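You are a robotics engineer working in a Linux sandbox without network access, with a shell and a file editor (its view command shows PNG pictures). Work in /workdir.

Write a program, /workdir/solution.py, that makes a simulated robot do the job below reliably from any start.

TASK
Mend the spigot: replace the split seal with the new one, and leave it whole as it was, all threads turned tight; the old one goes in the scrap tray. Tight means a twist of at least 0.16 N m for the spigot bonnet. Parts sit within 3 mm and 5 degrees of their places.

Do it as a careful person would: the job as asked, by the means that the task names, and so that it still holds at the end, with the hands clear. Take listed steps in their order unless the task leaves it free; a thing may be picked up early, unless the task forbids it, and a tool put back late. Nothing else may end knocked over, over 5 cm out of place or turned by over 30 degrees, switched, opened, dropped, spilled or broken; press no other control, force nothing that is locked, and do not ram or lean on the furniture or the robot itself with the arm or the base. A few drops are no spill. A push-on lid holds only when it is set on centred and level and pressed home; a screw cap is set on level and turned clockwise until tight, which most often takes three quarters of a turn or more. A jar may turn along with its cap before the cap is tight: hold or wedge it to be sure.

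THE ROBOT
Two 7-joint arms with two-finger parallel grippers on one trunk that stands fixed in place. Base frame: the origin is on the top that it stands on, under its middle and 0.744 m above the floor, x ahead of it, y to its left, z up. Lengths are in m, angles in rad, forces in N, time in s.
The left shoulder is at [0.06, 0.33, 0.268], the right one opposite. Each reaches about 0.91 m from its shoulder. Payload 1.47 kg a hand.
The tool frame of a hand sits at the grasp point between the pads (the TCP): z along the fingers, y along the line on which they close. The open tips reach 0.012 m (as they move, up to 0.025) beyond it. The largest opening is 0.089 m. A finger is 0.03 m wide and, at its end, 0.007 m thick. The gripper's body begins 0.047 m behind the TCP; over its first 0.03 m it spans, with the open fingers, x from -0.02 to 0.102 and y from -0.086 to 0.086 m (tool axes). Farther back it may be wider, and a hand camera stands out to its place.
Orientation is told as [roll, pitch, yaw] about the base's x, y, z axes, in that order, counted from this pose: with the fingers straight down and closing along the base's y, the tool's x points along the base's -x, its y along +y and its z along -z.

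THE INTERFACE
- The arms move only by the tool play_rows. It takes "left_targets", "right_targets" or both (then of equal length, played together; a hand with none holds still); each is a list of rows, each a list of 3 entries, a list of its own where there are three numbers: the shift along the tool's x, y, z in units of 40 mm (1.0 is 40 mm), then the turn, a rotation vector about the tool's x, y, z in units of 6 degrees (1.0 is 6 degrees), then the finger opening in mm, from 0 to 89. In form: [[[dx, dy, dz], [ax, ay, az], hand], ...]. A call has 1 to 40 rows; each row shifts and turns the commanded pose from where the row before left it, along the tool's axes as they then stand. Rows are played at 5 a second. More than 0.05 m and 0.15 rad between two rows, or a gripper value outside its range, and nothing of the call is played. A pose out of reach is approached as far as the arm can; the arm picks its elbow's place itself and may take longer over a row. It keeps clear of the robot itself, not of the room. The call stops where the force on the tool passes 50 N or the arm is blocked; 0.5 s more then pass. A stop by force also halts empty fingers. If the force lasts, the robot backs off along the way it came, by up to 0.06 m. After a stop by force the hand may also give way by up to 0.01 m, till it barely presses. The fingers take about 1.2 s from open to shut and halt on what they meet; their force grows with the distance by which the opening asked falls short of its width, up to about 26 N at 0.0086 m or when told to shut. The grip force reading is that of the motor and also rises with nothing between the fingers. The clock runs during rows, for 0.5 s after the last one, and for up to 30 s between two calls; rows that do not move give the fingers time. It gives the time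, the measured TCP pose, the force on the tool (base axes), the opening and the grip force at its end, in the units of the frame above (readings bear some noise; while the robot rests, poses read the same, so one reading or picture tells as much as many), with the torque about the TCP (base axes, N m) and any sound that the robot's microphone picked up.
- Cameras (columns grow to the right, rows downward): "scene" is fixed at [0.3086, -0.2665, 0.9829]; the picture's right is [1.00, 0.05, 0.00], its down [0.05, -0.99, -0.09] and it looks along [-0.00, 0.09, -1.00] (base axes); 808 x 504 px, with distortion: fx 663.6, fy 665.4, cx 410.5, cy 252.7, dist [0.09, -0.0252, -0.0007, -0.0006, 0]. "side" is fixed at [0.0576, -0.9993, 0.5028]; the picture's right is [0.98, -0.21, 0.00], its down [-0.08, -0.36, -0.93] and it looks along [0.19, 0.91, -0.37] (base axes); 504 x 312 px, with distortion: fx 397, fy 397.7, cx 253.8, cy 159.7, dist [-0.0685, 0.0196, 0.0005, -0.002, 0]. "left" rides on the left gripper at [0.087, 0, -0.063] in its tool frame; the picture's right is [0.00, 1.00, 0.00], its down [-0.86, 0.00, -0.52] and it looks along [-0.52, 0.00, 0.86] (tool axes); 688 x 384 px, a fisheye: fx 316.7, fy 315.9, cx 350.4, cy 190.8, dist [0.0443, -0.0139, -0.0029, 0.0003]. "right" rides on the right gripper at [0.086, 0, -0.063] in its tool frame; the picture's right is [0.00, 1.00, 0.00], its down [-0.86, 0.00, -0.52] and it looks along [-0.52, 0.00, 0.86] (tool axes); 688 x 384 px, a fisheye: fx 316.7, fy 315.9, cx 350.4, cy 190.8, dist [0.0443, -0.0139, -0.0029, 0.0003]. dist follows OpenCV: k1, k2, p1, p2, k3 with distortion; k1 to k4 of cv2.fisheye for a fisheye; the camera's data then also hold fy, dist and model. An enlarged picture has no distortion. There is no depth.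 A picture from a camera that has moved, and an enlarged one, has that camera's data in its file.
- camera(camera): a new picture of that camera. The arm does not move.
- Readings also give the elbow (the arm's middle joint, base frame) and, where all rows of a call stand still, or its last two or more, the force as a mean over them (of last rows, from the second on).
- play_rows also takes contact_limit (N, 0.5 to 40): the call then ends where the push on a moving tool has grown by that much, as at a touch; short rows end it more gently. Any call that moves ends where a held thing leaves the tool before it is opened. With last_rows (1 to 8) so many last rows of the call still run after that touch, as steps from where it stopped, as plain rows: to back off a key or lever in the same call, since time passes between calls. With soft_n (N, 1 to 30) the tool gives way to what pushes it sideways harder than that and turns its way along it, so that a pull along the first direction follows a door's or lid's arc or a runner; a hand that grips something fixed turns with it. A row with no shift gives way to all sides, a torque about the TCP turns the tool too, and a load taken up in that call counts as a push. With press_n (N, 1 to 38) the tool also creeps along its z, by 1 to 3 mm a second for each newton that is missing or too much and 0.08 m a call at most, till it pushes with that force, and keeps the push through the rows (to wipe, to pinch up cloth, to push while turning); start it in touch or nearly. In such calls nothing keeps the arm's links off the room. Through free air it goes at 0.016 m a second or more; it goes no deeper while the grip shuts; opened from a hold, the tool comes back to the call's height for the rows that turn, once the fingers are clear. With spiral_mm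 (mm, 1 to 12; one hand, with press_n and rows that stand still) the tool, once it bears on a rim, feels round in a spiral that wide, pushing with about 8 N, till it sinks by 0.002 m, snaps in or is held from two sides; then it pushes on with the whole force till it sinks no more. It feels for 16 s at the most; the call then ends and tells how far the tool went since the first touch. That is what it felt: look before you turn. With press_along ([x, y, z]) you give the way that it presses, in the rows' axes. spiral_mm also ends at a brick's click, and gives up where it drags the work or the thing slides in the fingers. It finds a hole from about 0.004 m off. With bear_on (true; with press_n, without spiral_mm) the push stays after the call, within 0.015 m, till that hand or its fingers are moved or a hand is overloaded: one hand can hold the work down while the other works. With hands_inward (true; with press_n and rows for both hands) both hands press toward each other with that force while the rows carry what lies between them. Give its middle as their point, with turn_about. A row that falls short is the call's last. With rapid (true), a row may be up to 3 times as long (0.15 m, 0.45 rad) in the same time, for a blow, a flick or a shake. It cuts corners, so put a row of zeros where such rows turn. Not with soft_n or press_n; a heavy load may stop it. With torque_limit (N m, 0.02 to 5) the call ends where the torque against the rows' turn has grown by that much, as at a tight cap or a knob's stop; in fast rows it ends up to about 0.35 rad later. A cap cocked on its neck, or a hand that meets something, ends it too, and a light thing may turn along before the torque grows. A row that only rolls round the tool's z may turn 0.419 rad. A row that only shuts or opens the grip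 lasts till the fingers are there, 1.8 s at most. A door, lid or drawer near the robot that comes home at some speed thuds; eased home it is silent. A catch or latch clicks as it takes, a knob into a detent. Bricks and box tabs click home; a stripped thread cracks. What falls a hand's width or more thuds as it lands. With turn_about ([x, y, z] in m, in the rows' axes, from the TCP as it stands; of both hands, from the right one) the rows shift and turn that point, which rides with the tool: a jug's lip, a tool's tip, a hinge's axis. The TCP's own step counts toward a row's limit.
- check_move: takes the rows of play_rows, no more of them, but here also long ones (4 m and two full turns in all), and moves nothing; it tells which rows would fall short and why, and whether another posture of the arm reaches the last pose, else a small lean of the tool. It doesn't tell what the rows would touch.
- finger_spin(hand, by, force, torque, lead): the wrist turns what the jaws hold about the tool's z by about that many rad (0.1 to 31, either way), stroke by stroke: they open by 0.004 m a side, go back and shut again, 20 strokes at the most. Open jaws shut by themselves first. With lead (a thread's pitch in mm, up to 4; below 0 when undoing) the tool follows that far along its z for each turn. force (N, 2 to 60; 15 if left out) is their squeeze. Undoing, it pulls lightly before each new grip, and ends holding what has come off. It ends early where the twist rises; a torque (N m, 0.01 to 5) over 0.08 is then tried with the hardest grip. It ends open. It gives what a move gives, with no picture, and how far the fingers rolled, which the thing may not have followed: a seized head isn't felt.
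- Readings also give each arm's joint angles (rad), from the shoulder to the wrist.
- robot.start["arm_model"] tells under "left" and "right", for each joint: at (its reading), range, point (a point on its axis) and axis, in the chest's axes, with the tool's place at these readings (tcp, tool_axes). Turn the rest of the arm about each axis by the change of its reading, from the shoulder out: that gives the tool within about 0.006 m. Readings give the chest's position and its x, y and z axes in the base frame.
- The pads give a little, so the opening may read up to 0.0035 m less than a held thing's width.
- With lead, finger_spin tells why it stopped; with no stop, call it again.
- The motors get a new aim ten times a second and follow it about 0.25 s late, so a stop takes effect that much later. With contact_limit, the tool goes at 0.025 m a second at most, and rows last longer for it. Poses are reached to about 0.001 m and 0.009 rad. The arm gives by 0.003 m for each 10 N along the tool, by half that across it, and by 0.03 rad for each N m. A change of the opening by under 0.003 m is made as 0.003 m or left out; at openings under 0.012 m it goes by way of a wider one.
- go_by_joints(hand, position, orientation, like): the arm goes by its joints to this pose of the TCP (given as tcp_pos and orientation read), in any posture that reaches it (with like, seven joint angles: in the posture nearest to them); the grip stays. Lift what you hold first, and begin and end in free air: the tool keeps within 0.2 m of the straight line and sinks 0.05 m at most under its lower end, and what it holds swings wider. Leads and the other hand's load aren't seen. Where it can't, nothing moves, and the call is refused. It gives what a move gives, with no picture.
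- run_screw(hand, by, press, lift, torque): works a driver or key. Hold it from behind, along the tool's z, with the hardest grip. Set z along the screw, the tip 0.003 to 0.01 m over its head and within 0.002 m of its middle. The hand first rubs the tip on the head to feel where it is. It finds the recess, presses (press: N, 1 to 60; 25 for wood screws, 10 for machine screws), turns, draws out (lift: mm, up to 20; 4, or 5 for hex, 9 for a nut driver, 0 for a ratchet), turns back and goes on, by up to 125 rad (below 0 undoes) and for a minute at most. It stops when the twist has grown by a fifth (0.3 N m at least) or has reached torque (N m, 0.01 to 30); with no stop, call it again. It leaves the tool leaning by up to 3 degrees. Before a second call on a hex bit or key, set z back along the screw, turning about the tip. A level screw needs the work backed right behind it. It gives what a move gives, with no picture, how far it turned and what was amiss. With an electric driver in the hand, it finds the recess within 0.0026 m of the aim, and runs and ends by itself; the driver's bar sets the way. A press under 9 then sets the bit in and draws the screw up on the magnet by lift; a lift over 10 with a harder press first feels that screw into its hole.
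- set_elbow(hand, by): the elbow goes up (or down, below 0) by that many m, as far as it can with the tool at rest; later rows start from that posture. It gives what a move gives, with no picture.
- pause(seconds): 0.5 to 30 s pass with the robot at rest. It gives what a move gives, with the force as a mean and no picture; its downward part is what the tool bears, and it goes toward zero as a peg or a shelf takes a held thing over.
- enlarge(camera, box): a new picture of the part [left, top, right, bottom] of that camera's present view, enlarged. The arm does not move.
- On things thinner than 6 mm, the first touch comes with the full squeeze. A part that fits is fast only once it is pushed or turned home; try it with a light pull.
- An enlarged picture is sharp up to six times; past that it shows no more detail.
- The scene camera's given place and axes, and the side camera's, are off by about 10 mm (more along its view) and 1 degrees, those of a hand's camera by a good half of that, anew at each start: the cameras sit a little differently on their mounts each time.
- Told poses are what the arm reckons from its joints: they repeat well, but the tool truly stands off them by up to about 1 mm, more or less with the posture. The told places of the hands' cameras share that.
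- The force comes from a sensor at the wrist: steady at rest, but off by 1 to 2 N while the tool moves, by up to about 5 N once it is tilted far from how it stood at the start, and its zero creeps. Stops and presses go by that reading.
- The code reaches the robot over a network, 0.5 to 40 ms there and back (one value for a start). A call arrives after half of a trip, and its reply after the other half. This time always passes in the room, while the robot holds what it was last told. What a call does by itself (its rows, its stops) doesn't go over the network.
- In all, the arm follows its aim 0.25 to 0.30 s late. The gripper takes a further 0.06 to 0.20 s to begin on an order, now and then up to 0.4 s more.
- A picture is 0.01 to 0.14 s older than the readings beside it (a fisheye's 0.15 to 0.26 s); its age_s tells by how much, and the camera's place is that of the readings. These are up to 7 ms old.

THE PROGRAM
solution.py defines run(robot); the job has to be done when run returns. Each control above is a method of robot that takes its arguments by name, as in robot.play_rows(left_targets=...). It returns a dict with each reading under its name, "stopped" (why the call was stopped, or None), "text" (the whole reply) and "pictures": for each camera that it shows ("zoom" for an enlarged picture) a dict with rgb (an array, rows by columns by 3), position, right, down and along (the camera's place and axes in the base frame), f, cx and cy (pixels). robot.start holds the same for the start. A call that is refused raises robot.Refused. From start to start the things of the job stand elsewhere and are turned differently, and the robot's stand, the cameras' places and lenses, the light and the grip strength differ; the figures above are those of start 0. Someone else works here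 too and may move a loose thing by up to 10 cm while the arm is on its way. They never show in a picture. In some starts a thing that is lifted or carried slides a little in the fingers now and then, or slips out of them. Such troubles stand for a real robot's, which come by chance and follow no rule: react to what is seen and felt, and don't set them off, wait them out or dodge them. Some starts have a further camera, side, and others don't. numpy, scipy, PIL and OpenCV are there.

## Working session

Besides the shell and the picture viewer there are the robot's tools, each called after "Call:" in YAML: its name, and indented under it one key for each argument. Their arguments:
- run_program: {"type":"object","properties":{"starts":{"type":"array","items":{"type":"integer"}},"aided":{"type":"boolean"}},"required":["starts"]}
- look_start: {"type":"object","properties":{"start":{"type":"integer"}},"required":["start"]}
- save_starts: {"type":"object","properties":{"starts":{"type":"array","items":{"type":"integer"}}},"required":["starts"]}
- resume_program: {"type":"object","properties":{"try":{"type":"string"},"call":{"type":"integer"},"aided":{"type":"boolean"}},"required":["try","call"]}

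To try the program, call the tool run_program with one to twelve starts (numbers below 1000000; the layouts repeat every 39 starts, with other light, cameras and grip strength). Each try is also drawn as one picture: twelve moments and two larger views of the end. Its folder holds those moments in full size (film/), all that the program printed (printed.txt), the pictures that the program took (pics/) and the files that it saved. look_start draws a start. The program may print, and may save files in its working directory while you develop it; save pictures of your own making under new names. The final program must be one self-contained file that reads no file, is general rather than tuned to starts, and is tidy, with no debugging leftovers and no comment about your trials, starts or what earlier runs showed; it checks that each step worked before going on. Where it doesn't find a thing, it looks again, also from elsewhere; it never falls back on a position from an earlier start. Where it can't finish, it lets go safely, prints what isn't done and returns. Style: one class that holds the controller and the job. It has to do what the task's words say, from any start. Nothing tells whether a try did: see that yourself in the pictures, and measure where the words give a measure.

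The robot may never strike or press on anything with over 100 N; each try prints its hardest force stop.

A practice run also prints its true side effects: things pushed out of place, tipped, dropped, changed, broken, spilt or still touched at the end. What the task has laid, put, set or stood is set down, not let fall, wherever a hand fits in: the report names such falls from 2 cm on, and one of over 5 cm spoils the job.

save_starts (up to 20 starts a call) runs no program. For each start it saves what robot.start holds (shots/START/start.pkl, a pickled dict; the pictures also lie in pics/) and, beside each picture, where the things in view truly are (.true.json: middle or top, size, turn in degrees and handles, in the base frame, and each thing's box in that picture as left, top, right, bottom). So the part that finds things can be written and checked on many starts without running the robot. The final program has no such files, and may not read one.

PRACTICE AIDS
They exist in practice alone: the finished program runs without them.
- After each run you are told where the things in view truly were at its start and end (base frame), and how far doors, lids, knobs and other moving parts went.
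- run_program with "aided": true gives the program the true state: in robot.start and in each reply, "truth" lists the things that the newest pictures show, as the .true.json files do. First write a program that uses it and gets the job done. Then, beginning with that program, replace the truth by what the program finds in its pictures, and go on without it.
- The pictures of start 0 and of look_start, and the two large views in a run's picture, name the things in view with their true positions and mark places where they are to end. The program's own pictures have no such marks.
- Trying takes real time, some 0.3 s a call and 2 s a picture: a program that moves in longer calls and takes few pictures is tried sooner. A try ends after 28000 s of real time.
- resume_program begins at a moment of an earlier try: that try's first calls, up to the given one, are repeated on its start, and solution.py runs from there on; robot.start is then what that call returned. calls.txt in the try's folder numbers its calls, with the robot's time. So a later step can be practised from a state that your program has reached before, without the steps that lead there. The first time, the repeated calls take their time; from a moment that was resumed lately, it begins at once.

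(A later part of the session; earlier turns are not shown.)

```bash
cd /workdir && ls dev tmp && wc -l dev/p1.py dev/p2.py && cat dev/mk.sh && cat dev/p1.py
```

```text
dev:
G.json
X.pkl
base.py
dbg.py
e1.py
ed.py
fing.py
geom.py
h_drop.py
h_elbow.py
h_zoom.py
layouts.py
mk.sh
off.py
p1.py
p2.py
p2_v1.py
sum.sh
sum2.sh
vis.py

tmp:
a.png
b.png
col.py
d11.png
d22.png
d32.png
e.py
el.py
f11.png
f22.png
f32.png
g11.png
g22.png
g32.png
keys_019_start0.pkl
keys_020_start17.pkl
keys_020_start3.pkl
keys_020_start33.pkl
keys_020_start8.pkl
keys_021_start16.pkl
keys_021_start17.pkl
keys_022_start1.pkl
keys_022_start2.pkl
keys_022_start4.pkl
keys_022_start5.pkl
keys_022_start6.pkl
keys_022_start7.pkl
keys_023_start0.pkl
keys_023_start1.pkl
keys_023_start2.pkl
keys_023_start4.pkl
keys_025_start12.pkl
keys_025_start13.pkl
keys_025_start14.pkl
keys_025_start15.pkl
keys_025_start18.pkl
keys_025_start6.pkl
keys_026_start12.pkl
keys_026_start13.pkl
keys_026_start19.pkl
keys_026_start22.pkl
keys_027_start20.pkl
keys_027_start21.pkl
keys_027_start23.pkl
keys_027_start24.pkl
keys_027_start25.pkl
keys_027_start26.pkl
keys_031_start0.pkl
keys_031_start22.pkl
keys_031_start26.pkl
keys_031_start30.pkl
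m.png
m1.png
m2.png
mc.npy
mc.py
mont.py
mv.py
p1_021.py
p1_033.py
p2_021.py
p2_033.py
sheet.py
sheet0.png
sheet1.png
sheet2.png
sheet3.png
sheet4.png
sheet5.png
sheet6.png
t1.py
t10.py
t11.py
t2.py
t3.py
t4.py
t5.py
t6.py
t7.py
t8.py
t9.py
tw.py
v.sh
  375 dev/p1.py
 1030 dev/p2.py
 1405 total
#!/bin/sh
cd /workdir; if [ "$1" = final ]; then cat dev/p1.py dev/p2.py > solution.py; else cat dev/p1.py dev/p2.py dev/dbg.py $1 > solution.py; fi; python -c "import ast;ast.parse(open('solution.py').read())" && python -m pyflakes solution.py 2>/dev/null; wc -l solution.py
"""Mends the spigot: bonnet off, split seal into the scrap tray, new seal in, bonnet back on tight.

Things are found by colour and outline, then measured by fitting solid models to the edges in the
hand camera's pictures. Poses are 4 x 4 matrices in the base frame; shapes are drawn up in mm.
"""
import re
from itertools import product
from types import SimpleNamespace

import cv2
import numpy as np
from numpy.linalg import inv, norm
from scipy.ndimage import distance_transform_edt, gaussian_filter, map_coordinates, maximum_filter
from scipy.spatial import ConvexHull
from scipy.spatial.transform import Rotation

UP = np.array([0.0, 0.0, 1.0])
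TURN = 2 * np.pi
GREEN, PALE, WHITE, DARK, RED, YELLOW, TAN = range(7)
DOWNWARD = np.diag([1.0, -1.0, -1.0, 1.0])

# Heights above the table (m): the spigot's rim, the bonnet's foot as it meets the thread, the hand on its way.
RIM, THREAD_START, TRAVEL = 0.084, 0.079, 0.175
PITCH, THREAD = 0.002, 3 * TURN - 0.05  # m a turn, and rad from the thread's start to tight
TIGHT, FIRM = 0.235, 0.4  # N m: safely over the 0.16 that the task asks for, and the most that is sought
PRESS = 41  # N, enough for the stiffest push fit
GIVE = 0.00015  # m for each N across the tool

# A part's size and gripped width, its foot's height when home, and how far from its foot the finger tips stay (m).
SEAL = SimpleNamespace(height=0.043, radius=0.011, width=0.012, home=0.058, tips=0.0285, tips_lying=0.024)
BONNET = SimpleNamespace(height=0.062, radius=0.020, width=0.040, home=0.073, tips=0.003, tips_lying=0.002)
PARTS = {"new seal": SEAL, "split seal": SEAL, "bonnet": BONNET}
# The share of a thing's edges that have to fit a picture for it to count as found.
FOUND = {"new seal": 0.6, "split seal": 0.55, "bonnet": 0.68, "tray": 0.48}


# ---------------------------------------------------------------- geometry

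def frame(position=(0, 0, 0), turn=(0, 0, 0)):
    pose = np.eye(4)
    pose[:3, :3] = Rotation.from_rotvec(turn).as_matrix()
    pose[:3, 3] = position
    return pose


def carry(pose, points):
    return np.asarray(points) @ pose[:3, :3].T + pose[:3, 3]


def moved(pose, shift=(0, 0, 0), turn=(0, 0, 0)):
    """The pose shifted, and turned about its own origin, along the outer frame's axes."""
    return frame(pose[:3, 3] + shift, turn) @ frame(-pose[:3, 3]) @ pose


def lies(pose):
    return pose[2, 2] < 0.7


def slants(poses):
    """The angles by which the poses' z axes are off straight down."""
    return np.arccos(np.clip(-poses[..., 2, 2], -1, 1))


def likeness(stances, other):
    return np.exp(-norm((stances - other) / [0.03, 0.03, 0.03, 0.5, 0.15, 0.15], axis=1))


def unit(vectors):
    return vectors / np.maximum(norm(vectors, axis=-1, keepdims=True), 1e-12)


def wrap(angle):
    return (angle + np.pi) % TURN - np.pi


def bearing(vector):
    return np.arctan2(vector[..., 1], vector[..., 0])


def angles(count):
    return np.arange(count) * TURN / count


def circle(count):
    return np.c_[np.cos(angles(count)), np.sin(angles(count)), np.zeros(count)]


def grid(step, *spans):
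    """Offsets in steps, out to the given span along each axis."""
    axes = [np.arange(-round(span / step), round(span / step) + 1) * step for span in spans]
    return np.stack(np.meshgrid(*axes, indexing="ij"), -1).reshape(-1, len(spans))


# ---------------------------------------------------------------- shapes

def block(xs, ys, zs):
    return np.array(list(product(xs, ys, zs)), float)


def turned(*profile):
    """Corners of a round solid about z, from its (radius, height) pairs."""
    return np.vstack([radius * circle(32) + height * UP for radius, height in profile])


def shape(*solids, mark=(0, 0, 0), mark_size=20, spacing=2.0):
    """Joins convex solids, each (colour, corners), into points along their edges.

    The mark is the middle of a patch of the first solid's colour, by which the thing is spotted.
    """
    rows, planes = [], []
    for index, (colour, corners) in enumerate(solids):
        hull = ConvexHull(corners)
        normals = hull.equations[:, :3]
        planes.append(np.unique(hull.equations.round(5), axis=0) / [1, 1, 1, 1000])
        for face, k in product(range(len(normals)), range(3)):
            other = hull.neighbors[face, k]
            if other > face and normals[face] @ normals[other] < 0.9995:
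                a, b = corners[hull.simplices[face, [k - 1, k - 2]]]
                count = max(1, round(norm(b - a) / spacing))
                rows += [[*(a + (b - a) * (i + 0.5) / count) / 1000, *unit(b - a),
                          *normals[face], *normals[other], index, colour] for i in range(count)]
    rows = np.array(rows)
    return SimpleNamespace(
        points=rows[:, :3], tangents=rows[:, 3:6], faces=rows[:, 6:12].reshape(-1, 2, 3),
        owners=rows[:, 12].astype(int), colours=rows[:, 13].astype(int), planes=planes,
        colour=solids[0][0], mark=np.array(mark) / 1000, mark_size=mark_size / 1000, spacing=spacing / 1000)


def seal_shape(colour):
    return shape((colour, turned((9.5, 0), (11, 22.5))), (colour, turned((6, 22.5), (6, 42))),
                 mark=(0, 0, 20), spacing=1.5)


def tip_reach(gap):
    """How far the finger tips stand beyond the TCP: they swing on 55 mm links."""
    return np.sqrt(0.055 ** 2 - (gap / 2 - 0.009) ** 2) - 0.030


def finger_shape(gap):
    half, tip = 500 * gap, 1000 * tip_reach(gap)
    layers = [((-15, 14.5), (0.1, 2), -1.3), ((-15, 15.5), (2, 7), -0.8), ((-8, 8), (7, 14), -11.3)]
    return shape(*[(DARK, block(xs, side * (half + np.array(ys)), (tip - 60, tip + end)))
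                   for side in (-1, 1) for xs, ys, end in layers], spacing=1.5)


SHAPES = {
    "spigot": shape(
        (DARK, turned((14.8, 44.7), (14.8, 84))),
        (DARK, turned((7.3, 22.4), (10, 46))),
        (DARK, turned((9.8, 0), (9.8, 50))[:, ::-1] + 56.3 * UP),
        (DARK, turned((15.6, 48), (15.6, 56.2))[:, ::-1] + 56.3 * UP),
        (PALE, block((-29.6, 84.6), (-44.4, 44.4), (3.5, 4.1))),
        (PALE, block((18.3, 41.6), (-66.4, 66.4), (2.5, 3))),
        (PALE, block((56.2, 59.6), (-27.6, 27.6), (4.1, 83.8))), spacing=3.0),
    "bonnet": shape(
        (RED, np.vstack([block((-5, 5), (-8, 8), [32.3]), block((-5.5, -0.3), (-11, 11), [61.7])])),
        (DARK, turned((20, 0), (20, 21.6))),
        (DARK, turned((10.9, 21.6), (10.9, 32.3))), mark=(-1.5, 0, 50), mark_size=16),
    "new seal": seal_shape(WHITE),
    "split seal": seal_shape(TAN),
    "tray": shape((YELLOW, np.vstack([turned((5, 0), (8.7, 21))[::2] + corner
                                      for corner in block((-36, 36), (-46, 46), [0])])),
                  mark=(0, 0, 11), mark_size=90, spacing=4.0),
}


# ---------------------------------------------------------------- vision

def ramp(values, low, high):
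    return np.clip((values - low) / (high - low), 0, 1)


def table_colour(log, usual=None):
    """The green of the table in a picture of log colours, or the usual one if it shows none like that."""
    patches = cv2.resize(log, None, fx=1 / 8, fy=1 / 8, interpolation=cv2.INTER_AREA).reshape(-1, 3)
    plain = patches[(np.ptp(patches, axis=1) < 0.35) & (patches[:, 1] > np.log(60))]
    plain = plain if len(plain) > 20 else patches
    greenness = plain @ [-0.5, 1, -0.5]
    green = np.median(plain[greenness >= np.percentile(greenness, 97) - 0.04], axis=0)
    return green if usual is None or norm(np.diff(green - usual)) < 0.05 else usual


def colour_classes(log):
    """How well each pixel fits each colour class, from its log colour against that of the table."""
    r, g, b = log.transpose(2, 0, 1)
    tint, warmth = g - (r + b) / 2, r - b
    hue = tint - 0.3 * warmth
    neutral = ramp(abs(warmth - 0.07), 0.35, 0.2)
    return np.stack([
        ramp(abs(tint), 0.07, 0.04) * ramp(abs(warmth), 0.25, 0.15) * ramp(g, -0.9, -0.6),
        neutral * ramp(g - 4 * tint, -0.2, 1.1),
        neutral * (0.6 * ramp(tint, -0.015, -0.06) * ramp(g, -0.9, -0.5) + 0.4 * ramp(g, -0.1, 0.5)),
        ramp(g, -0.25, -0.7) * ramp(warmth, 0.6, 0.35),
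        ramp(r - g, 0.35, 0.6) * ramp(g - b, 0.4, 0.2),
        ramp(warmth, 0.3, 0.5) * ramp(hue, -0.24, -0.18) * ramp(tint, -0.03, 0.03),
        ramp(warmth, 0.45, 0.65) * ramp(hue, -0.19, -0.25) * ramp(tint, -0.25, -0.15),
    ], -1)


def project(view, local):
    """Pixels at which a view shows points given in its camera's frame."""
    x, y, z = np.moveaxis(local, -1, 0)
    radius = np.hypot(x, y) + 1e-12
    if view.model == "fisheye":
        angle = np.arctan2(radius, z)
        spread = angle * np.polyval([*view.dist[::-1], 1], np.minimum(angle, 1.5) ** 2)
    else:
        spread = radius / np.maximum(z, 1e-4)
        if view.model:
            spread = spread * np.polyval([*view.dist[1::-1], 1], np.minimum(spread, 1.0) ** 2)
    return np.stack([x, y], -1) * (spread / radius)[..., None] * view.focal + view.centre


def in_picture(view, pixels, border=0):
    return ((pixels >= border) & (pixels <= view.size - 1 - border)).all(-1)


def colour_at(view, pixels, colours):
    """Class values at these pixels; zero outside the picture."""
    column, row = np.moveaxis(np.clip(pixels.round(), 0, view.size - 1).astype(int), -1, 0)
    return view.classes[row, column, colours] * in_picture(view, pixels)


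def colour_of(view, points, colour):
    """Class values that a view shows at these points of the room."""
    return colour_at(view, project(view, carry(inv(view.pose), points)), colour)


def covered(points, eye, planes):
    """Which points the convex solid with these planes hides from the eye."""
    start = points @ planes[:, :3].T + planes[:, 3]
    rate = start - (planes[:, :3] @ eye + planes[:, 3]) + 1e-12
    enter = np.where(rate > 0, start / rate, 0).max(1, initial=0)
    leave = np.where(rate < 0, start / rate, 1).min(1, initial=1)
    return (leave - enter) * norm(points - eye, axis=1) > 0.0004


def visible_edges(model, pose, others=()):
    """Edge points that the camera sees of a model posed in its frame, and which are on an outline."""
    eye = inv(pose)[:3, 3]
    front = np.einsum("ni,nki->nk", eye - model.points, model.faces) > 0
    outline = front[:, 0] != front[:, 1]
    seen = np.flatnonzero(outline | front.all(1) & (model.faces.prod(1).sum(1) < 0.6))
    for index, planes in enumerate(model.planes):
        seen = seen[(model.owners[seen] == index) | ~covered(model.points[seen], eye, planes)]
    for other, its_pose in others:
        to_other = inv(its_pose)
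        for planes in other.planes:
            seen = seen[~covered(carry(to_other @ pose, model.points[seen]), to_other[:3, 3], planes)]
    return seen, outline[seen]


def edge_pixels(view, model, pose, seen):
    """Pixels of edge points, and the outward normals of the edges there."""
    points = model.points[seen]
    outward = np.cross(model.tangents[seen], unit(points - inv(pose)[:3, 3]))
    outward *= np.sign((outward * model.faces[seen].sum(1)).sum(1, keepdims=True))
    here, ahead, outside = (project(view, carry(pose, points + 1e-4 * step))
                            for step in (0, model.tangents[seen], outward))
    normals = unit(ahead - here)[:, ::-1] * [1, -1]
    return here, normals * np.where((normals * (outside - here)).sum(1, keepdims=True) < 0, -1, 1)


def outline_scores(view, model, pose, shifts, band, others=()):
    """For each shift of the pose, how well the model's colours end at its outline (up to 1)."""
    seen, outline = visible_edges(model, pose, others)
    seen = seen[outline]
    seen = seen[::1 + len(seen) // 150]
    if len(seen) < 8:
        return np.zeros(len(shifts))
    pixels, normals = edge_pixels(view, model, pose, seen)
    points, colours = carry(pose, model.points[seen]), model.colours[seen]
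    slopes = (project(view, points + 1e-4 * np.eye(3)[:, None]) - pixels) / 1e-4
    pixels = pixels + np.tensordot(shifts, slopes, 1)
    step = normals * max(1.5, band * view.focal[0] / norm(points.mean(0)))
    contrast = colour_at(view, pixels - step, colours) - colour_at(view, pixels + step, colours)
    contrast *= 0.6 * in_picture(view, pixels + step) + 0.4 * colour_at(view, pixels + 2 * step, GREEN)
    weights = np.bincount(colours)[colours] ** -0.8
    return contrast @ weights / weights.sum()


def nearest_edges(view, pixels, normals, reach):
    """Offset along each normal to the strongest edge within reach pixels, and its strength."""
    steps = np.arange(-round(2 * reach) - 2, round(2 * reach) + 3) / 2
    lines = (pixels[:, None] + steps[:, None] * normals[:, None]).astype(np.float32)
    profiles = cv2.remap(view.image, lines, None, cv2.INTER_LINEAR, borderMode=cv2.BORDER_REPLICATE)
    slopes = norm(profiles[:, 2:] - profiles[:, :-2], axis=2)
    before, middle, after, steps = slopes[:, :-2], slopes[:, 1:-1], slopes[:, 2:], steps[2:-2]
    peaks = middle * (middle >= before) * (middle >= after)
    offsets = steps + 0.25 * (before - after) / np.minimum(before - 2 * middle + after, -1e-6)
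    best = np.arange(len(pixels)), (peaks * np.exp(-(steps / reach) ** 2)).argmax(1)
    return offsets[best] * (peaks[best] > 0), peaks[best]


def fit_edges(views, arrange, spread, reaches):
    """Finds the numbers x, each about zero give or take its spread, that lay models on their edges.

    arrange(x, view) lists (model, pose in the camera's frame, weight); a model of weight zero only
    hides others. Returns x and the share of the outlines that then lies on edges.
    """
    spread = np.array(spread, float)
    x, share = np.zeros(len(spread)), 0.0
    for reach in reaches:
        slopes, misses, weights, outlines = [], [], [], []
        for view in views:
            placed = arrange(x, view)
            nudged = [arrange(x + step, view) for step in 1e-5 * np.eye(len(x))]
            for index, (model, pose, weight) in enumerate(placed):
                if not weight:
                    continue
                seen, outline = visible_edges(model, pose, [p[:2] for p in placed if p[0] is not model])
                pixels, normals = edge_pixels(view, model, pose, seen)
                keep = in_picture(view, pixels, 3)
                if not keep.any():
                    continue
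                points, pixels, normals = model.points[seen[keep]], pixels[keep], normals[keep]
                scale = max(2.0, reach * view.focal[0] / norm(carry(pose, points.mean(0))))
                offsets, strengths = nearest_edges(view, pixels, normals, scale)
                moves = [project(view, carry(other[index][1], points)) - pixels for other in nudged]
                slopes.append((np.array(moves) * normals).sum(2).T / 1e-5 / scale)
                misses.append(offsets / scale)
                weights.append(weight * ramp(strengths, 3, 20))
                outlines.append(np.where(strengths > 4, 1, -1) * (outline | (model.colours[seen] != DARK))[keep])
        if not slopes:
            return x, 0.0
        slopes, misses, weights, outlines = map(np.concatenate, (slopes, misses, weights, outlines))
        trust = weights
        for _ in range(8):
            step = np.linalg.solve(slopes.T * trust @ slopes + np.diag(spread ** -2),
                                   slopes.T * trust @ misses - x / spread ** 2)
            left = misses - slopes @ step
            trust = weights / (1 + (left / 0.4) ** 2) ** 2
        x = x + step
        share = np.sum((outlines > 0) & (abs(left) < 0.5)) / max(45, np.count_nonzero(outlines))
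    return x, share


def spot(view, model, rests, centre, radius, count=5):
    """Likely poses of a thing that rests, in one of the given ways, on the level through centre.

    Returns (score, pose) pairs, the best first.
    """
    to_camera, eye = inv(view.pose), view.pose[:3, 3]
    cell = max(0.003, model.mark_size / 12)
    points = centre + grid(cell, radius, radius, 0) + carry(rests[0], model.mark)[2] * UP
    side = round(len(points) ** 0.5)
    patch = colour_at(view, project(view, carry(to_camera, points)), model.colour).reshape(side, side)
    blur = 0.3 * model.mark_size / cell
    blobs = gaussian_filter(patch, blur) - gaussian_filter(patch, 2 * blur)
    blobs = (blobs * (blobs == maximum_filter(blobs, round(4 * blur)))).ravel()
    span = 0.008 + 0.2 * model.mark_size
    shifts = grid(span / 7, span, span, 0)
    found = []
    for index in [i for i in np.argsort(-blobs)[:count] if blobs[i] > 0.04]:
        ray = points[index] - eye
        for rest in rests:
            mark = carry(rest, model.mark)
            pose = moved(rest, eye + ray * (centre[2] + mark[2] - eye[2]) / ray[2] - mark)
            scores = outline_scores(view, model, to_camera @ pose, shifts @ view.pose[:3, :3], span / 7)
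            found.append((scores.max(), moved(pose, shifts[scores.argmax()])))
    return sorted(found, key=lambda pair: -pair[0])


def make_view(picture, mount=np.eye(4), green=None):
    """A picture with its camera's data; mount is how the camera truly sits against its told pose."""
    told = frame(picture["position"])
    told[:3, :3] = Rotation.from_matrix(np.c_[picture["right"], picture["down"], picture["along"]]).as_matrix()
    image = cv2.GaussianBlur(picture["rgb"].astype(np.float32), (0, 0), 0.8)
    log = np.log(image + 6)
    green = table_colour(log, green)
    return SimpleNamespace(
        image=image, green=green, classes=colour_classes(log - green), size=np.array(image.shape[1::-1]),
        focal=np.array([picture["f"], picture.get("fy", picture["f"])]),
        centre=np.array([picture["cx"], picture["cy"]]),
        model=picture.get("model"), dist=picture.get("dist"), told=told, pose=told @ mount)
```

```bash
cd /workdir && sed -n 1,480p dev/p2.py
```

```text
# ---------------------------------------------------------------- controller and job

class SpigotMender:
    """Drives one arm at a time. A step that goes wrong raises RuntimeError and is tried afresh.

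    A stance is a tool pose as (x, y, z, swivel, lean about x, lean about y); the swivel is the
    hand's turn about the vertical, counted from the middle of the wrist's range.
    """

    def __init__(self, robot):
        self.robot = robot
        self.readings = dict(robot.start)
        self.shoulders = {hand: np.add(arm["point"][1], robot.start["chest position"])
                          for hand, arm in robot.start["arm_model"].items() if hand in ("left", "right")}
        self.mounts, self.lens = {}, None
        self.hand, self.flipped, self.aim, self.opening = None, False, None, None
        self.zero_force, self.table = np.zeros(3), 0.0
        self.poses = {}
        self.held, self.in_hand = None, None
        self.cells, self.bare, self.room = None, None, None
        self.lever_heading, self.widest_range = None, (0, 0)
        self.last_goal, self.shunned = np.zeros(6), []
        self.overviews = self.first_views()

    # ------------------------------------------------------------ talking to the robot

    def call(self, control, **arguments):
        try:
            reply = getattr(self.robot, control)(**arguments)
        except self.robot.Refused as refusal:
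            raise RuntimeError(f"{control} was refused: {refusal}") from None
        self.readings.update(reply)
        return reply

    def read(self, reading):
        return np.array(self.readings[f"{self.hand}_{reading}"])

    def tool(self):
        turn = Rotation.from_euler("xyz", self.read("orientation")).as_rotvec()
        return frame(self.read("tcp_pos"), turn) @ np.diag([-1, 1, -1, 1])

    def rows(self, poses):
        steps = inv([self.aim, *poses[:-1]]) @ poses
        turns = Rotation.from_matrix(steps[:, :3, :3]).as_rotvec(degrees=True)
        return {f"{self.hand}_targets": [[(step[:3, 3] / 0.04).tolist(), (turn / 6).tolist(), 1000 * self.opening]
                                         for step, turn in zip(steps, turns)]}

    def play(self, poses, **limit):
        """Moves through the poses and comes to rest. Returns whether the given limit ended it."""
        for first in range(0, len(poses), 38):
            part = list(poses[first:first + 38])
            reply = self.call("play_rows", **self.rows(part + 2 * part[-1:]), **limit)
            stopped = reply["stopped"] or ("out of reach" if "out of reach" in reply["text"] else "")
            self.aim = moved(self.tool(), -GIVE * self.read("ft_force")) if stopped else part[-1]
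            if self.held and ("left the tool" in stopped or self.read("finger_gap") < 0.6 * PARTS[self.held].width):
                name, self.held = self.held, None
                self.poses[name] = frame([*self.aim[:2, 3], self.table])
                raise RuntimeError(f"the {name} slipped out of the fingers")
            if stopped:
                if limit and "asked" in stopped:
                    return True
                raise RuntimeError(stopped)
        return False

    def correct_aim(self):
        """In free air, notes the force's zero and draws the reckoned aim toward the measured pose."""
        self.zero_force = self.read("ft_force")
        offset = inv(self.aim) @ self.tool()
        shift = offset[:3, 3] - 0.7 * np.clip(offset[:3, 3], -0.0006, 0.0006)
        self.aim = self.aim @ frame(shift, 0.4 * Rotation.from_matrix(offset[:3, :3]).as_rotvec())

    def push(self, height, most):
        """Pushes or pulls straight toward a height, till the tool is there or the force is reached.

        The loaded arm also bends sideways, which would jam a fit, so the aim gives way to side loads.
        """
        way = np.sign(height - self.tool()[2, 3])
        for _ in range(45):
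            force, left = self.read("ft_force") - self.zero_force, way * (height - self.tool()[2, 3])
            spare = most + way * force[2]
            if left < 0.0005 or spare < 0:
                return
            step = min(0.001 + 0.004 * ramp(norm(force[:2]), 7, 3), left + 0.001, (spare + 3) * 2 * GIVE)
            self.line(moved(self.aim, 1.4 * GIVE * force * [1, 1, 0] + way * step * UP), 0.003)

    def line(self, goal, step=0.02, **options):
        """Moves straight to a nearby pose, by this many metres a row."""
        shift = goal[:3, 3] - self.aim[:3, 3]
        turn = Rotation.from_matrix(goal[:3, :3] @ self.aim[:3, :3].T).as_rotvec()
        count = int(max(norm(shift) / step, norm(turn) / 0.12)) + 1
        return self.play([moved(self.aim, shift * i / count, turn * i / count)
                          for i in range(1, count + 1)], **options)

    def set_fingers(self, opening):
        if opening != self.opening:
            self.opening = opening
            self.play([self.aim])

    def reachable_rows(self, poses):
        """How many of the poses the arm can go through, one after the other, from where it is."""
        short = re.search(r"fall short: rows? (\d+)", self.call("check_move", **self.rows(poses))["text"])
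        return int(short.group(1)) - 1 if short else len(poses)

    # ------------------------------------------------------------ choosing poses and ways

    def poses_of(self, stances):
        stances = np.atleast_2d(stances)
        headings = bearing(stances[:, :3] - self.shoulders[self.hand]) + stances[:, 3] + np.pi * self.flipped
        leans = Rotation.from_rotvec(np.c_[stances[:, 4:], np.zeros(len(stances))])
        poses = np.tile(np.eye(4), (len(stances), 1, 1))
        poses[:, :3, :3] = (leans * Rotation.from_rotvec(np.outer(headings, UP))).as_matrix() * [1, -1, -1]
        poses[:, :3, 3] = stances[:, :3]
        return poses

    def stances_of(self, poses):
        poses = np.reshape(poses, (-1, 4, 4))
        leans = unit(np.cross(-UP, poses[:, :3, 2])) * slants(poses)[:, None]
        headings = bearing(Rotation.from_rotvec(-leans).apply(poses[:, :3, 0]))
        swivels = headings - bearing(poses[:, :3, 3] - self.shoulders[self.hand]) - np.pi * self.flipped
        return np.c_[poses[:, :3, 3], wrap(swivels), leans[:, :2]]

    def swivel(self):
        return self.stances_of(self.aim)[0, 3]

    def hand_balls(self):
        """The hand, its camera and what it holds as balls (x, y, z, radius) in the tool frame."""
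        gap = self.read("finger_gap") if self.held else self.opening
        half, tip = gap / 2, tip_reach(gap)
        side = [(0.009, half + 0.004, tip - 0.006, 0.007), (-0.009, half + 0.004, tip - 0.006, 0.007),
                (0, half + 0.006, tip - 0.028, 0.017), (0, half + 0.014, -0.028, 0.017),
                (0, 0.045 + half / 2, -0.06, 0.02), (0, 0.02, -0.1, 0.034)]
        balls = side + [(x, -y, z, r) for x, y, z, r in side]
        balls += [(0.085, 0, -0.067, 0.02), (0.058, 0, -0.095, 0.016),
                  (0, 0, -0.135, 0.04), (0, 0, -0.19, 0.04), (0, 0, -0.25, 0.042)]
        if self.held:
            part = PARTS[self.held]
            balls.append((*carry(self.in_hand, 0.011 * UP), part.radius + 0.003))
        return np.array(balls)

    def posts(self, ignore=()):
        """The robot's stand and the known things as upright cylinders (x, y, radius, height)."""
        posts = [(*shoulder[:2], 0.078, 0.4) for shoulder in self.shoulders.values()]
        posts += [(0, 0, 0.055, 0.16), (-0.03, 0, 0.035, 1.0)]
        for name, pose in self.poses.items():
            if name in ignore or name == self.held:
                continue
            if name == "spigot":
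                spots = [(0, 0, 0.015), (0.03, 0, 0.012), (0.06, 0, 0.017), (0.058, 0.02, 0.01), (0.058, -0.02, 0.01)]
                posts += [(*carry(pose, (x, y, 0))[:2], r, RIM) for x, y, r in spots["neck" in ignore:]]
            elif name == "tray":
                wall = circle(24) / abs(circle(24)).max(1, keepdims=True) * [0.041, 0.051, 0]
                posts += [(*p[:2], 0.005, 0.021) for p in carry(pose, wall)]
            else:
                part = PARTS[name]
                ends = carry(pose, np.outer([0.011, part.height - 0.008], UP))
                posts += [(*p[:2], part.radius, max(p[2] - self.table + 0.008, 2 * part.radius)) for p in ends]
        return np.array(posts)

    def wrists(self, poses):
        """Where the wrist's middle joint is at these tool poses, counted from the shoulder."""
        along = poses[:, :3, 2]
        heels = poses[:, :3, 3] - 0.247 * along - self.shoulders[self.hand]
        outward = unit(heels - along * (heels * along).sum(1, keepdims=True))
        return heels + (0.076 if self.flipped else -0.076) * outward

    def clearance(self, poses, ignore=()):
        """Least distance of hand and wrist from the posts, and from what may stand on unseen table.

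        Unseen things are taken to be as steep as a leaning board; a leaning hand keeps farther from them.
        """
        balls, posts = np.vstack([self.hand_balls(), (0, 0, -0.247, 0.055)]), self.posts(ignore)
        points = np.einsum("nij,mj->nmi", poses[:, :3, :3], balls[:, :3]) + poses[:, None, :3, 3]
        points[:, -1] = self.shoulders[self.hand] + self.wrists(poses)
        heights = points[..., 2] - self.table
        beside = norm(points[..., None, :2] - posts[:, :2], axis=-1) - posts[:, 2]
        above = heights[..., None] - posts[:, 3]
        gaps = np.where((beside > 0) & (above > 0), np.hypot(beside, above), np.maximum(beside, above)).min(-1)
        gaps = np.minimum(gaps, np.where(balls[:, 2] < -0.02, heights, 1.0))
        room = self.look_up(self.room, points) - 0.08 * np.outer(norm(poses[:, :2, 2], axis=1), balls[:, 2] < -0.15)
        gaps = np.minimum(gaps, np.maximum((2 * room + heights) / 5 ** 0.5, heights - 0.27))
        return (gaps - balls[:, 3]).min(1)

    def strain(self, poses, ignore=()):
        """How awkward each pose is: about 1 where the hand would touch or the arm fall short."""
        poses = np.reshape(poses, (-1, 4, 4))
        wrists, swivel = self.wrists(poses), abs(self.stances_of(poses)[:, 3])
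        stretch = norm(wrists, axis=1)
        cramp = stretch - 0.5 if self.flipped else 0.185 - norm(wrists[:, :2], axis=1)
        excesses = [1 - self.clearance(poses, ignore) / 0.025, (stretch - 0.605) / 0.04, cramp / 0.03,
                    (swivel - (1.9 if self.flipped else 2.4)) / 0.45]
        return (np.maximum(excesses, 0) ** 2).sum(0)

    def effort(self, poses, ignore=()):
        """The strain, steeper as it nears a touch, and more for poses like those that led to trouble."""
        strains, stances = self.strain(poses, ignore), self.stances_of(poses)
        return strains + strains ** 3 + 0.5 * sum(likeness(stances, other) for other in self.shunned)

    def ways(self, start, goal):
        """Lists of stances to pass on the way, the plainest first."""
        yield []
        lowest = self.table + TRAVEL
        detours = [0 * UP, *0.05 * circle(8), *0.11 * circle(8), *0.2 * circle(8)]
        for level in (lowest, max(lowest, start[2], goal[2]), lowest + 0.14):
            a, b = (np.r_[stance[:2], max(stance[2], level), stance[3:]] for stance in (start, goal))
            yield [a, b]
            for detour in detours:
                hub = (a[:3] + b[:3]) / 2 + detour
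                yield [a, np.r_[hub, a[3:]], np.r_[hub, b[3:]], b]

    def travel(self, goal, then=()):
        """Goes through free air to the goal, if the poses in then can follow. Returns whether it did."""
        start, end = self.stances_of([self.aim, goal])
        bearable = max(0.4, self.strain([self.aim, goal]).max() + 0.05)
        paths = []
        for way in self.ways(start, end):
            legs = [np.linspace(a, b, int(max(norm(b[:3] - a[:3]) / 0.035, self.angle(a, b) / 0.125)) + 2)[1:]
                    for a, b in zip([start, *way], [*way, end])]
            path = self.poses_of(np.vstack(legs))
            excess = max(0.0, self.strain(path).max() - bearable)
            paths.append((excess + len(path) / 300, path))
            if excess == 0 and len(paths) <= 2:
                break
        for _, path in sorted(paths, key=lambda pair: pair[0])[:3]:
            trial = [*path[::-(1 + len(path) // 36)][::-1], *then]
            if self.reachable_rows(trial) == len(trial):
                if self.play(path, **({"contact_limit": 9} if self.clearance(path).min() < 0 else {})):
                    raise RuntimeError("the hand touched something on its way")
                self.correct_aim()
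                return True
        return False

    def angle(self, a, b):
        """Upper bound on how fast the tool turns between two stances, as an angle for the whole leg."""
        headings = np.unwrap(bearing(np.linspace(a[:3], b[:3], 21) - self.shoulders[self.hand]))
        return abs(20 * np.diff(headings) + b[3] - a[3]).max() + norm(b[4:] - a[4:])

    def approach(self, goals, costs=0.0, lift=0.0, ignore=()):
        """Goes to lift above the easiest of the goal poses that the arm can reach; returns that goal."""
        goals = np.array(goals)
        above, stances = frame(lift * UP) @ goals, self.stances_of(goals)
        costs = costs + np.maximum(self.effort(goals, ignore), self.effort(above, ignore))
        costs += 0.02 * abs(stances[:, 3] - self.swivel())
        for _ in range(min(10, len(goals))):
            best = costs.argmin()
            self.last_goal = stances[best]
            if self.clearance(goals[[best]], ignore)[0] > -0.015 and self.travel(above[best], [goals[best]]):
                return goals[best]
            costs += likeness(stances, stances[best])
            costs[best] = np.inf
        raise RuntimeError("the arm finds no free way to the place")

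    def rise(self, height=TRAVEL):
        """Lifts the tool straight up to this height above the table, or as far as the arm goes."""
        lift = self.table + height - self.aim[2, 3]
        if lift > 0.002:
            path = [moved(self.aim, z * UP) for z in np.linspace(0, lift, int(lift / 0.015) + 2)[1:]]
            self.play(path[:self.reachable_rows(path)])
            self.correct_aim()

    # ------------------------------------------------------------ choosing the arm

    def select(self, hand, flipped=False):
        self.hand, self.flipped, self.widest_range = hand, flipped, (0, 0)
        self.aim, self.opening = self.tool(), float(np.clip(self.read("finger_gap"), 0, 0.089))

    def take_posture(self, radius, azimuth, joints):
        self.rise(0.38)
        place = self.shoulders[self.hand][:2] + radius * np.array([np.cos(azimuth), np.sin(azimuth)])
        pose = self.poses_of([*place, 0.39, 0, 0, 0])[0] @ np.diag([-1, 1, -1, 1])
        self.call("go_by_joints", hand=self.hand, position=pose[:3, 3].tolist(), like=joints,
                  orientation=Rotation.from_matrix(pose[:3, :3]).as_euler("xyz").tolist())
        self.aim = self.tool()

    def choose_arm(self, *names):
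        """Readies the arm and wrist posture that work best at these things, and parks the other arm.

        Returns whether that was a change. A flipped wrist reaches close to the arm's own base.
        """
        points = [self.poses[name][:3, 3] + {"spigot": 0.1, "bonnet": 0.027}.get(name, 0.055) * UP
                  for name in names if name in self.poses]
        before = self.hand, self.flipped, self.opening
        costs = {}
        for self.hand, self.flipped, self.opening in product(self.shoulders, (False, True), [0.04]):
            cost = 0.9 * self.flipped - 1.8 * (before[:2] == (self.hand, self.flipped))
            for point in points:
                poses = self.poses_over(point)
                cost += (self.strain(poses, [*PARTS, "neck", "tray"]) + 6 * slants(poses)).min()
            costs[self.hand, self.flipped] = cost
        self.hand, self.flipped, self.opening = before
        hand, flipped = min(costs, key=costs.get)
        if (hand, flipped) == before[:2]:
            return False
        other = "left" if hand == "right" else "right"
        self.select(other)
        if min(norm((point - self.shoulders[other])[:2]) for point in points) < 0.4:
            self.take_posture(0.52, 1.41 * np.sign(self.shoulders[other][1]), [1.6, -0.2, -3.0, 1.3, 0, 1.64, 0])
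        elif min(norm((point - self.aim[:3, 3])[:2]) for point in points) < 0.65:
            self.take_posture(0.32, 0.0, [0, -0.5, 0, 2.0, 0, 1.64, 0])
        self.select(hand, flipped)
        if flipped:
            self.take_posture(0.28, 0.0, [0, 0, 0, 1.6, 3.0, -1.54, 0])
        elif abs(self.read("joint angles")[[2, 4]]).max() > 2:
            self.take_posture(0.32, 0.0, [0, -0.5, 0, 2.0, 0, 1.64, 0])
        return True

    # ------------------------------------------------------------ looking

    def look(self, point=None, width=0.0):
        """A new view from the working hand; enlarged to a width about a point, if given."""
        mount = self.mounts.get(self.hand, np.eye(4))
        if point is None:
            view = self.lens = make_view(self.call("camera", camera=self.hand)["pictures"][self.hand], mount)
            view.on_tool = inv(self.tool()) @ view.pose
            self.chart(view)
        else:
            local = carry(inv(self.tool() @ self.lens.on_tool), point)
            half = np.clip(0.5 * width * self.lens.focal[0] / norm(local), 70, self.lens.size[1] / 2)
            middle = np.clip(project(self.lens, local), half, self.lens.size - half)
            box = np.r_[middle - half, middle + half].round().astype(int).tolist()
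            picture = self.call("enlarge", camera=self.hand, box=box)["pictures"]["zoom"]
            view = make_view(picture, mount, self.lens.green)
        view.fingers = finger_shape(self.read("finger_gap")), self.tool()
        return view

    def chart(self, view):
        """Notes where the view shows bare table, and how far each place is from unknown things."""
        steep = unit(view.pose[:3, 3] - self.cells)[..., 2] > 0.45
        self.bare |= steep & (colour_of(view, self.cells, GREEN) > 0.6)
        known = self.bare.copy()
        discs = [(shoulder, 0.115) for shoulder in self.shoulders.values()] + [(0 * UP, 0.08)]
        for name, pose in self.poses.items():
            discs.append((carry(pose, (0.027 * (name == "spigot"), 0, 0)), 0.035 if name in PARTS else 0.085))
        for centre, radius in discs:
            known |= norm(self.cells[..., :2] - centre[:2], axis=-1) < radius
        known = cv2.medianBlur(known.astype(np.uint8), 5)
        self.room = 0.005 * (distance_transform_edt(known) - distance_transform_edt(1 - known))

    def look_up(self, chart, points):
        indices = (points[..., :2] - self.cells[0, 0, :2]) / 0.005
        return map_coordinates(chart, np.moveaxis(indices, -1, 0), order=1, mode="nearest")

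    def poses_over(self, point, distance=0.0):
        """Tool poses, upright and leaning, that point at a place from this distance."""
        leans = [(0, 0), *0.17 * circle(8)[:, :2], *0.35 * circle(12)[:, :2], *0.52 * circle(12)[:, :2]]
        stances = np.array([[*point, swivel, *lean] for swivel in np.linspace(-2.8, 2.8, 17) for lean in leans])
        return self.poses_of(stances) @ frame(-distance * UP)

    def hover(self, point, distance, unlike=()):
        """Brings the hand over a place, if it can with a swivel unlike the given ones. Returns its swivel."""
        poses = self.poses_over(point, distance)
        swivels = self.stances_of(poses)[:, 3]
        costs = 2 * slants(poses) + sum(0.5 * np.exp(-abs(wrap(swivels - other))) for other in unlike)
        return self.stances_of(self.approach(poses, costs))[0, 3]

    def in_front(self, view, name):
        """What may hide the named thing in a view, as (model, pose in the camera's frame)."""
        things = [(SHAPES["spigot"], self.poses["spigot"]), view.fingers]
        if self.held not in (None, name):
            things.append((SHAPES[self.held], self.tool() @ self.in_hand))
        if "bonnet" not in (self.held, name):
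            things.append((SHAPES["bonnet"], self.poses["bonnet"]))
        return [(model, inv(view.pose) @ pose) for model, pose in things]

    def measure(self, name, view, pose, spread, axes=np.eye(4)):
        """Refines a pose by shifts and turns along the given axes. Returns it and how well it fits."""
        model, others, to_camera = SHAPES[name], self.in_front(view, name), inv(view.pose)

        def place(x):
            return moved(pose, axes[:3, :3] @ x[:3], axes[:3, :3] @ x[3:])

        x, share = fit_edges([view], lambda x, _: [(model, to_camera @ place(x), 1)] + [(*o, 0) for o in others],
                             np.maximum(spread, 1e-6), model.spacing * np.array([2, 1.4, 1, 0.7, 0.4]))
        seen = to_camera @ place(x)
        colours = outline_scores(view, model, seen, np.zeros((1, 3)), 0.0012, others)[0]
        shown = in_picture(view, project(view, carry(seen, model.points[visible_edges(model, seen, others)[0]])))
        whole = shown.sum() / max(1, len(visible_edges(model, seen)[0]))
        return place(x), float(share * ramp(colours, 0, 0.2) * ramp(whole, 0, 0.8 if name in PARTS else 0.5))

    def spot_spigot(self, view, centre, radius):
        """The spigot's rough pose, by its red lever on a dark body over a pale plate; or None."""
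        rests = [frame(BONNET.home * UP, angle * UP) for angle in angles(6) / 2]
        levers = []
        for _, pose in spot(view, SHAPES["bonnet"], rests, centre, radius, 12):
            if all(norm(pose[:3, 3] - other[:3, 3]) > 0.02 for other in levers):
                levers.append(pose)
        shifts, to_camera = grid(0.002, 0.004, 0.004, 0), inv(view.pose)
        best, found = 0.19, None
        for lever, angle in product(levers[:5], angles(48)):
            pose = frame(lever[:3, 3] - BONNET.home * UP, angle * UP)
            scores = outline_scores(view, SHAPES["spigot"], to_camera @ pose, shifts @ view.pose[:3, :3], 0.003,
                                    [(SHAPES["bonnet"], to_camera @ lever)])
            if scores.max() > best:
                best, found = scores.max(), moved(pose, shifts[scores.argmax()])
        return found

    def first_views(self):
        """Views in which to seek the spigot: those of the start, then new ones with the arms swung about."""
        for camera in ("scene", "left", "right", "side"):
            if camera in self.robot.start["pictures"]:
                yield make_view(self.robot.start["pictures"][camera])
        for azimuth, hand in product((0.0, 0.9, -0.7), self.shoulders):
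            self.select(hand)
            side = np.sign(self.shoulders[hand][1])
            self.take_posture(0.32, azimuth * side, [-azimuth, -0.5, 0, 2.0, 0, 1.64, 0])
            for camera in ("scene", hand):
                yield make_view(self.call("camera", camera=camera)["pictures"][camera])

    def find_spigot(self):
        for view in self.overviews:
            pose = self.spot_spigot(view, np.array([0.2, 0, self.table]), 1.2)
            if pose is not None:
                break
        else:
            raise RuntimeError("no camera shows the spigot")
        self.hand = None
        self.poses = {"spigot": pose, "bonnet": moved(pose, BONNET.home * UP)}
        self.cells = (pose[:3, 3] + grid(0.005, 0.6, 0.6, 0)).reshape(241, 241, 3)
        self.bare = np.zeros(self.cells.shape[:2], bool)
        for name in ("tray", "new seal"):
            found = spot(view, SHAPES[name], self.rests(name), pose[:3, 3], 0.3, 30 if name in PARTS else 3)
            if found and found[0][0] > 0.2:
                self.poses[name] = found[0][1]
        self.chart(view)

    def calibrate_on_fingers(self):
        """A first measure of how the hand camera sits, from where it shows the fingers."""
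        self.look()
        view = self.look(self.aim[:3, 3], 0.13)
        (model, tool), shifts = view.fingers, grid(0.0015, 0.018, 0.018, 0.027)
        pose = inv(view.told) @ tool
        pose = moved(pose, shifts[outline_scores(view, model, pose, shifts, 0.001).argmax()])
        x, share = fit_edges([view], lambda x, _: [(model, moved(pose, x), 1)], [0.005] * 3,
                             (0.003, 0.002, 0.001, 0.0006))
        if share > 0.22:
            self.mounts[self.hand] = inv(view.told) @ tool @ inv(moved(pose, x))

    def measure_spigot(self):
        """Fits the spigot, and with it the hand camera's mount, to close views from several sides."""
        self.set_fingers(0.056)
        centre = self.poses["spigot"][:3, 3]
        self.hover(centre + 0.1 * UP, 0.19)
        self.calibrate_on_fingers()
        capped = self.on_spigot("bonnet")
        if self.lever_heading is None:
            pose = self.spot_spigot(self.look(), centre, 0.1)
            if pose is None:
                raise RuntimeError("the hand camera does not show the spigot")
            self.poses.update(spigot=pose, bonnet=moved(pose, BONNET.home * UP))
        spigot, bonnet = self.poses["spigot"], self.poses["bonnet"]
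        views, swivels = [], []
        for _ in range(3):
            swivels.append(self.hover(spigot[:3, 3] + 0.1 * UP, 0.09, swivels))
            self.look()
            views.append(self.look(spigot[:3, 3] + 0.1 * UP, 0.21))

        def place(x):
            return moved(spigot, x[6:9], x[9] * UP), moved(bonnet, x[6:9], (x[9] + x[10]) * UP)

        def arrange(x, view):
            to_camera = inv(view.pose @ frame(x[:3], x[3:6]))
            things = [*zip([SHAPES["spigot"], SHAPES["bonnet"]][:1 + capped], place(x)), view.fingers]
            return [(model, to_camera @ pose, 1) for model, pose in things]

        doubt = 0.01 if self.lever_heading is None else 0.00003
        x, share = fit_edges(views, arrange, [0.003] * 3 + [0.01] * 3 + [0.01, 0.01, doubt, 0.1, 0.05],
                             (0.008, 0.006, 0.004, 0.003, 0.002, 0.001, 0.0007, 0.0007))
        if share < 0.5:
            raise RuntimeError("the spigot's edges do not fit its model")
        self.mounts[self.hand] = inv(views[0].told) @ views[0].pose @ frame(x[:3], x[3:6])
        self.poses["spigot"] = place(x)[0]
        self.table = self.cells[..., 2] = self.poses["spigot"][2, 3]
        if capped:
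            self.poses["bonnet"] = place(x)[1]
        if self.lever_heading is None:
            self.lever_heading = bearing(self.poses["bonnet"][:3, 0])

    def on_spigot(self, name):
        offset = self.poses[name][:3, 3] - self.poses["spigot"][:3, 3]
        return bool(norm(offset[:2]) < 0.012 and offset[2] > 0.04)
```

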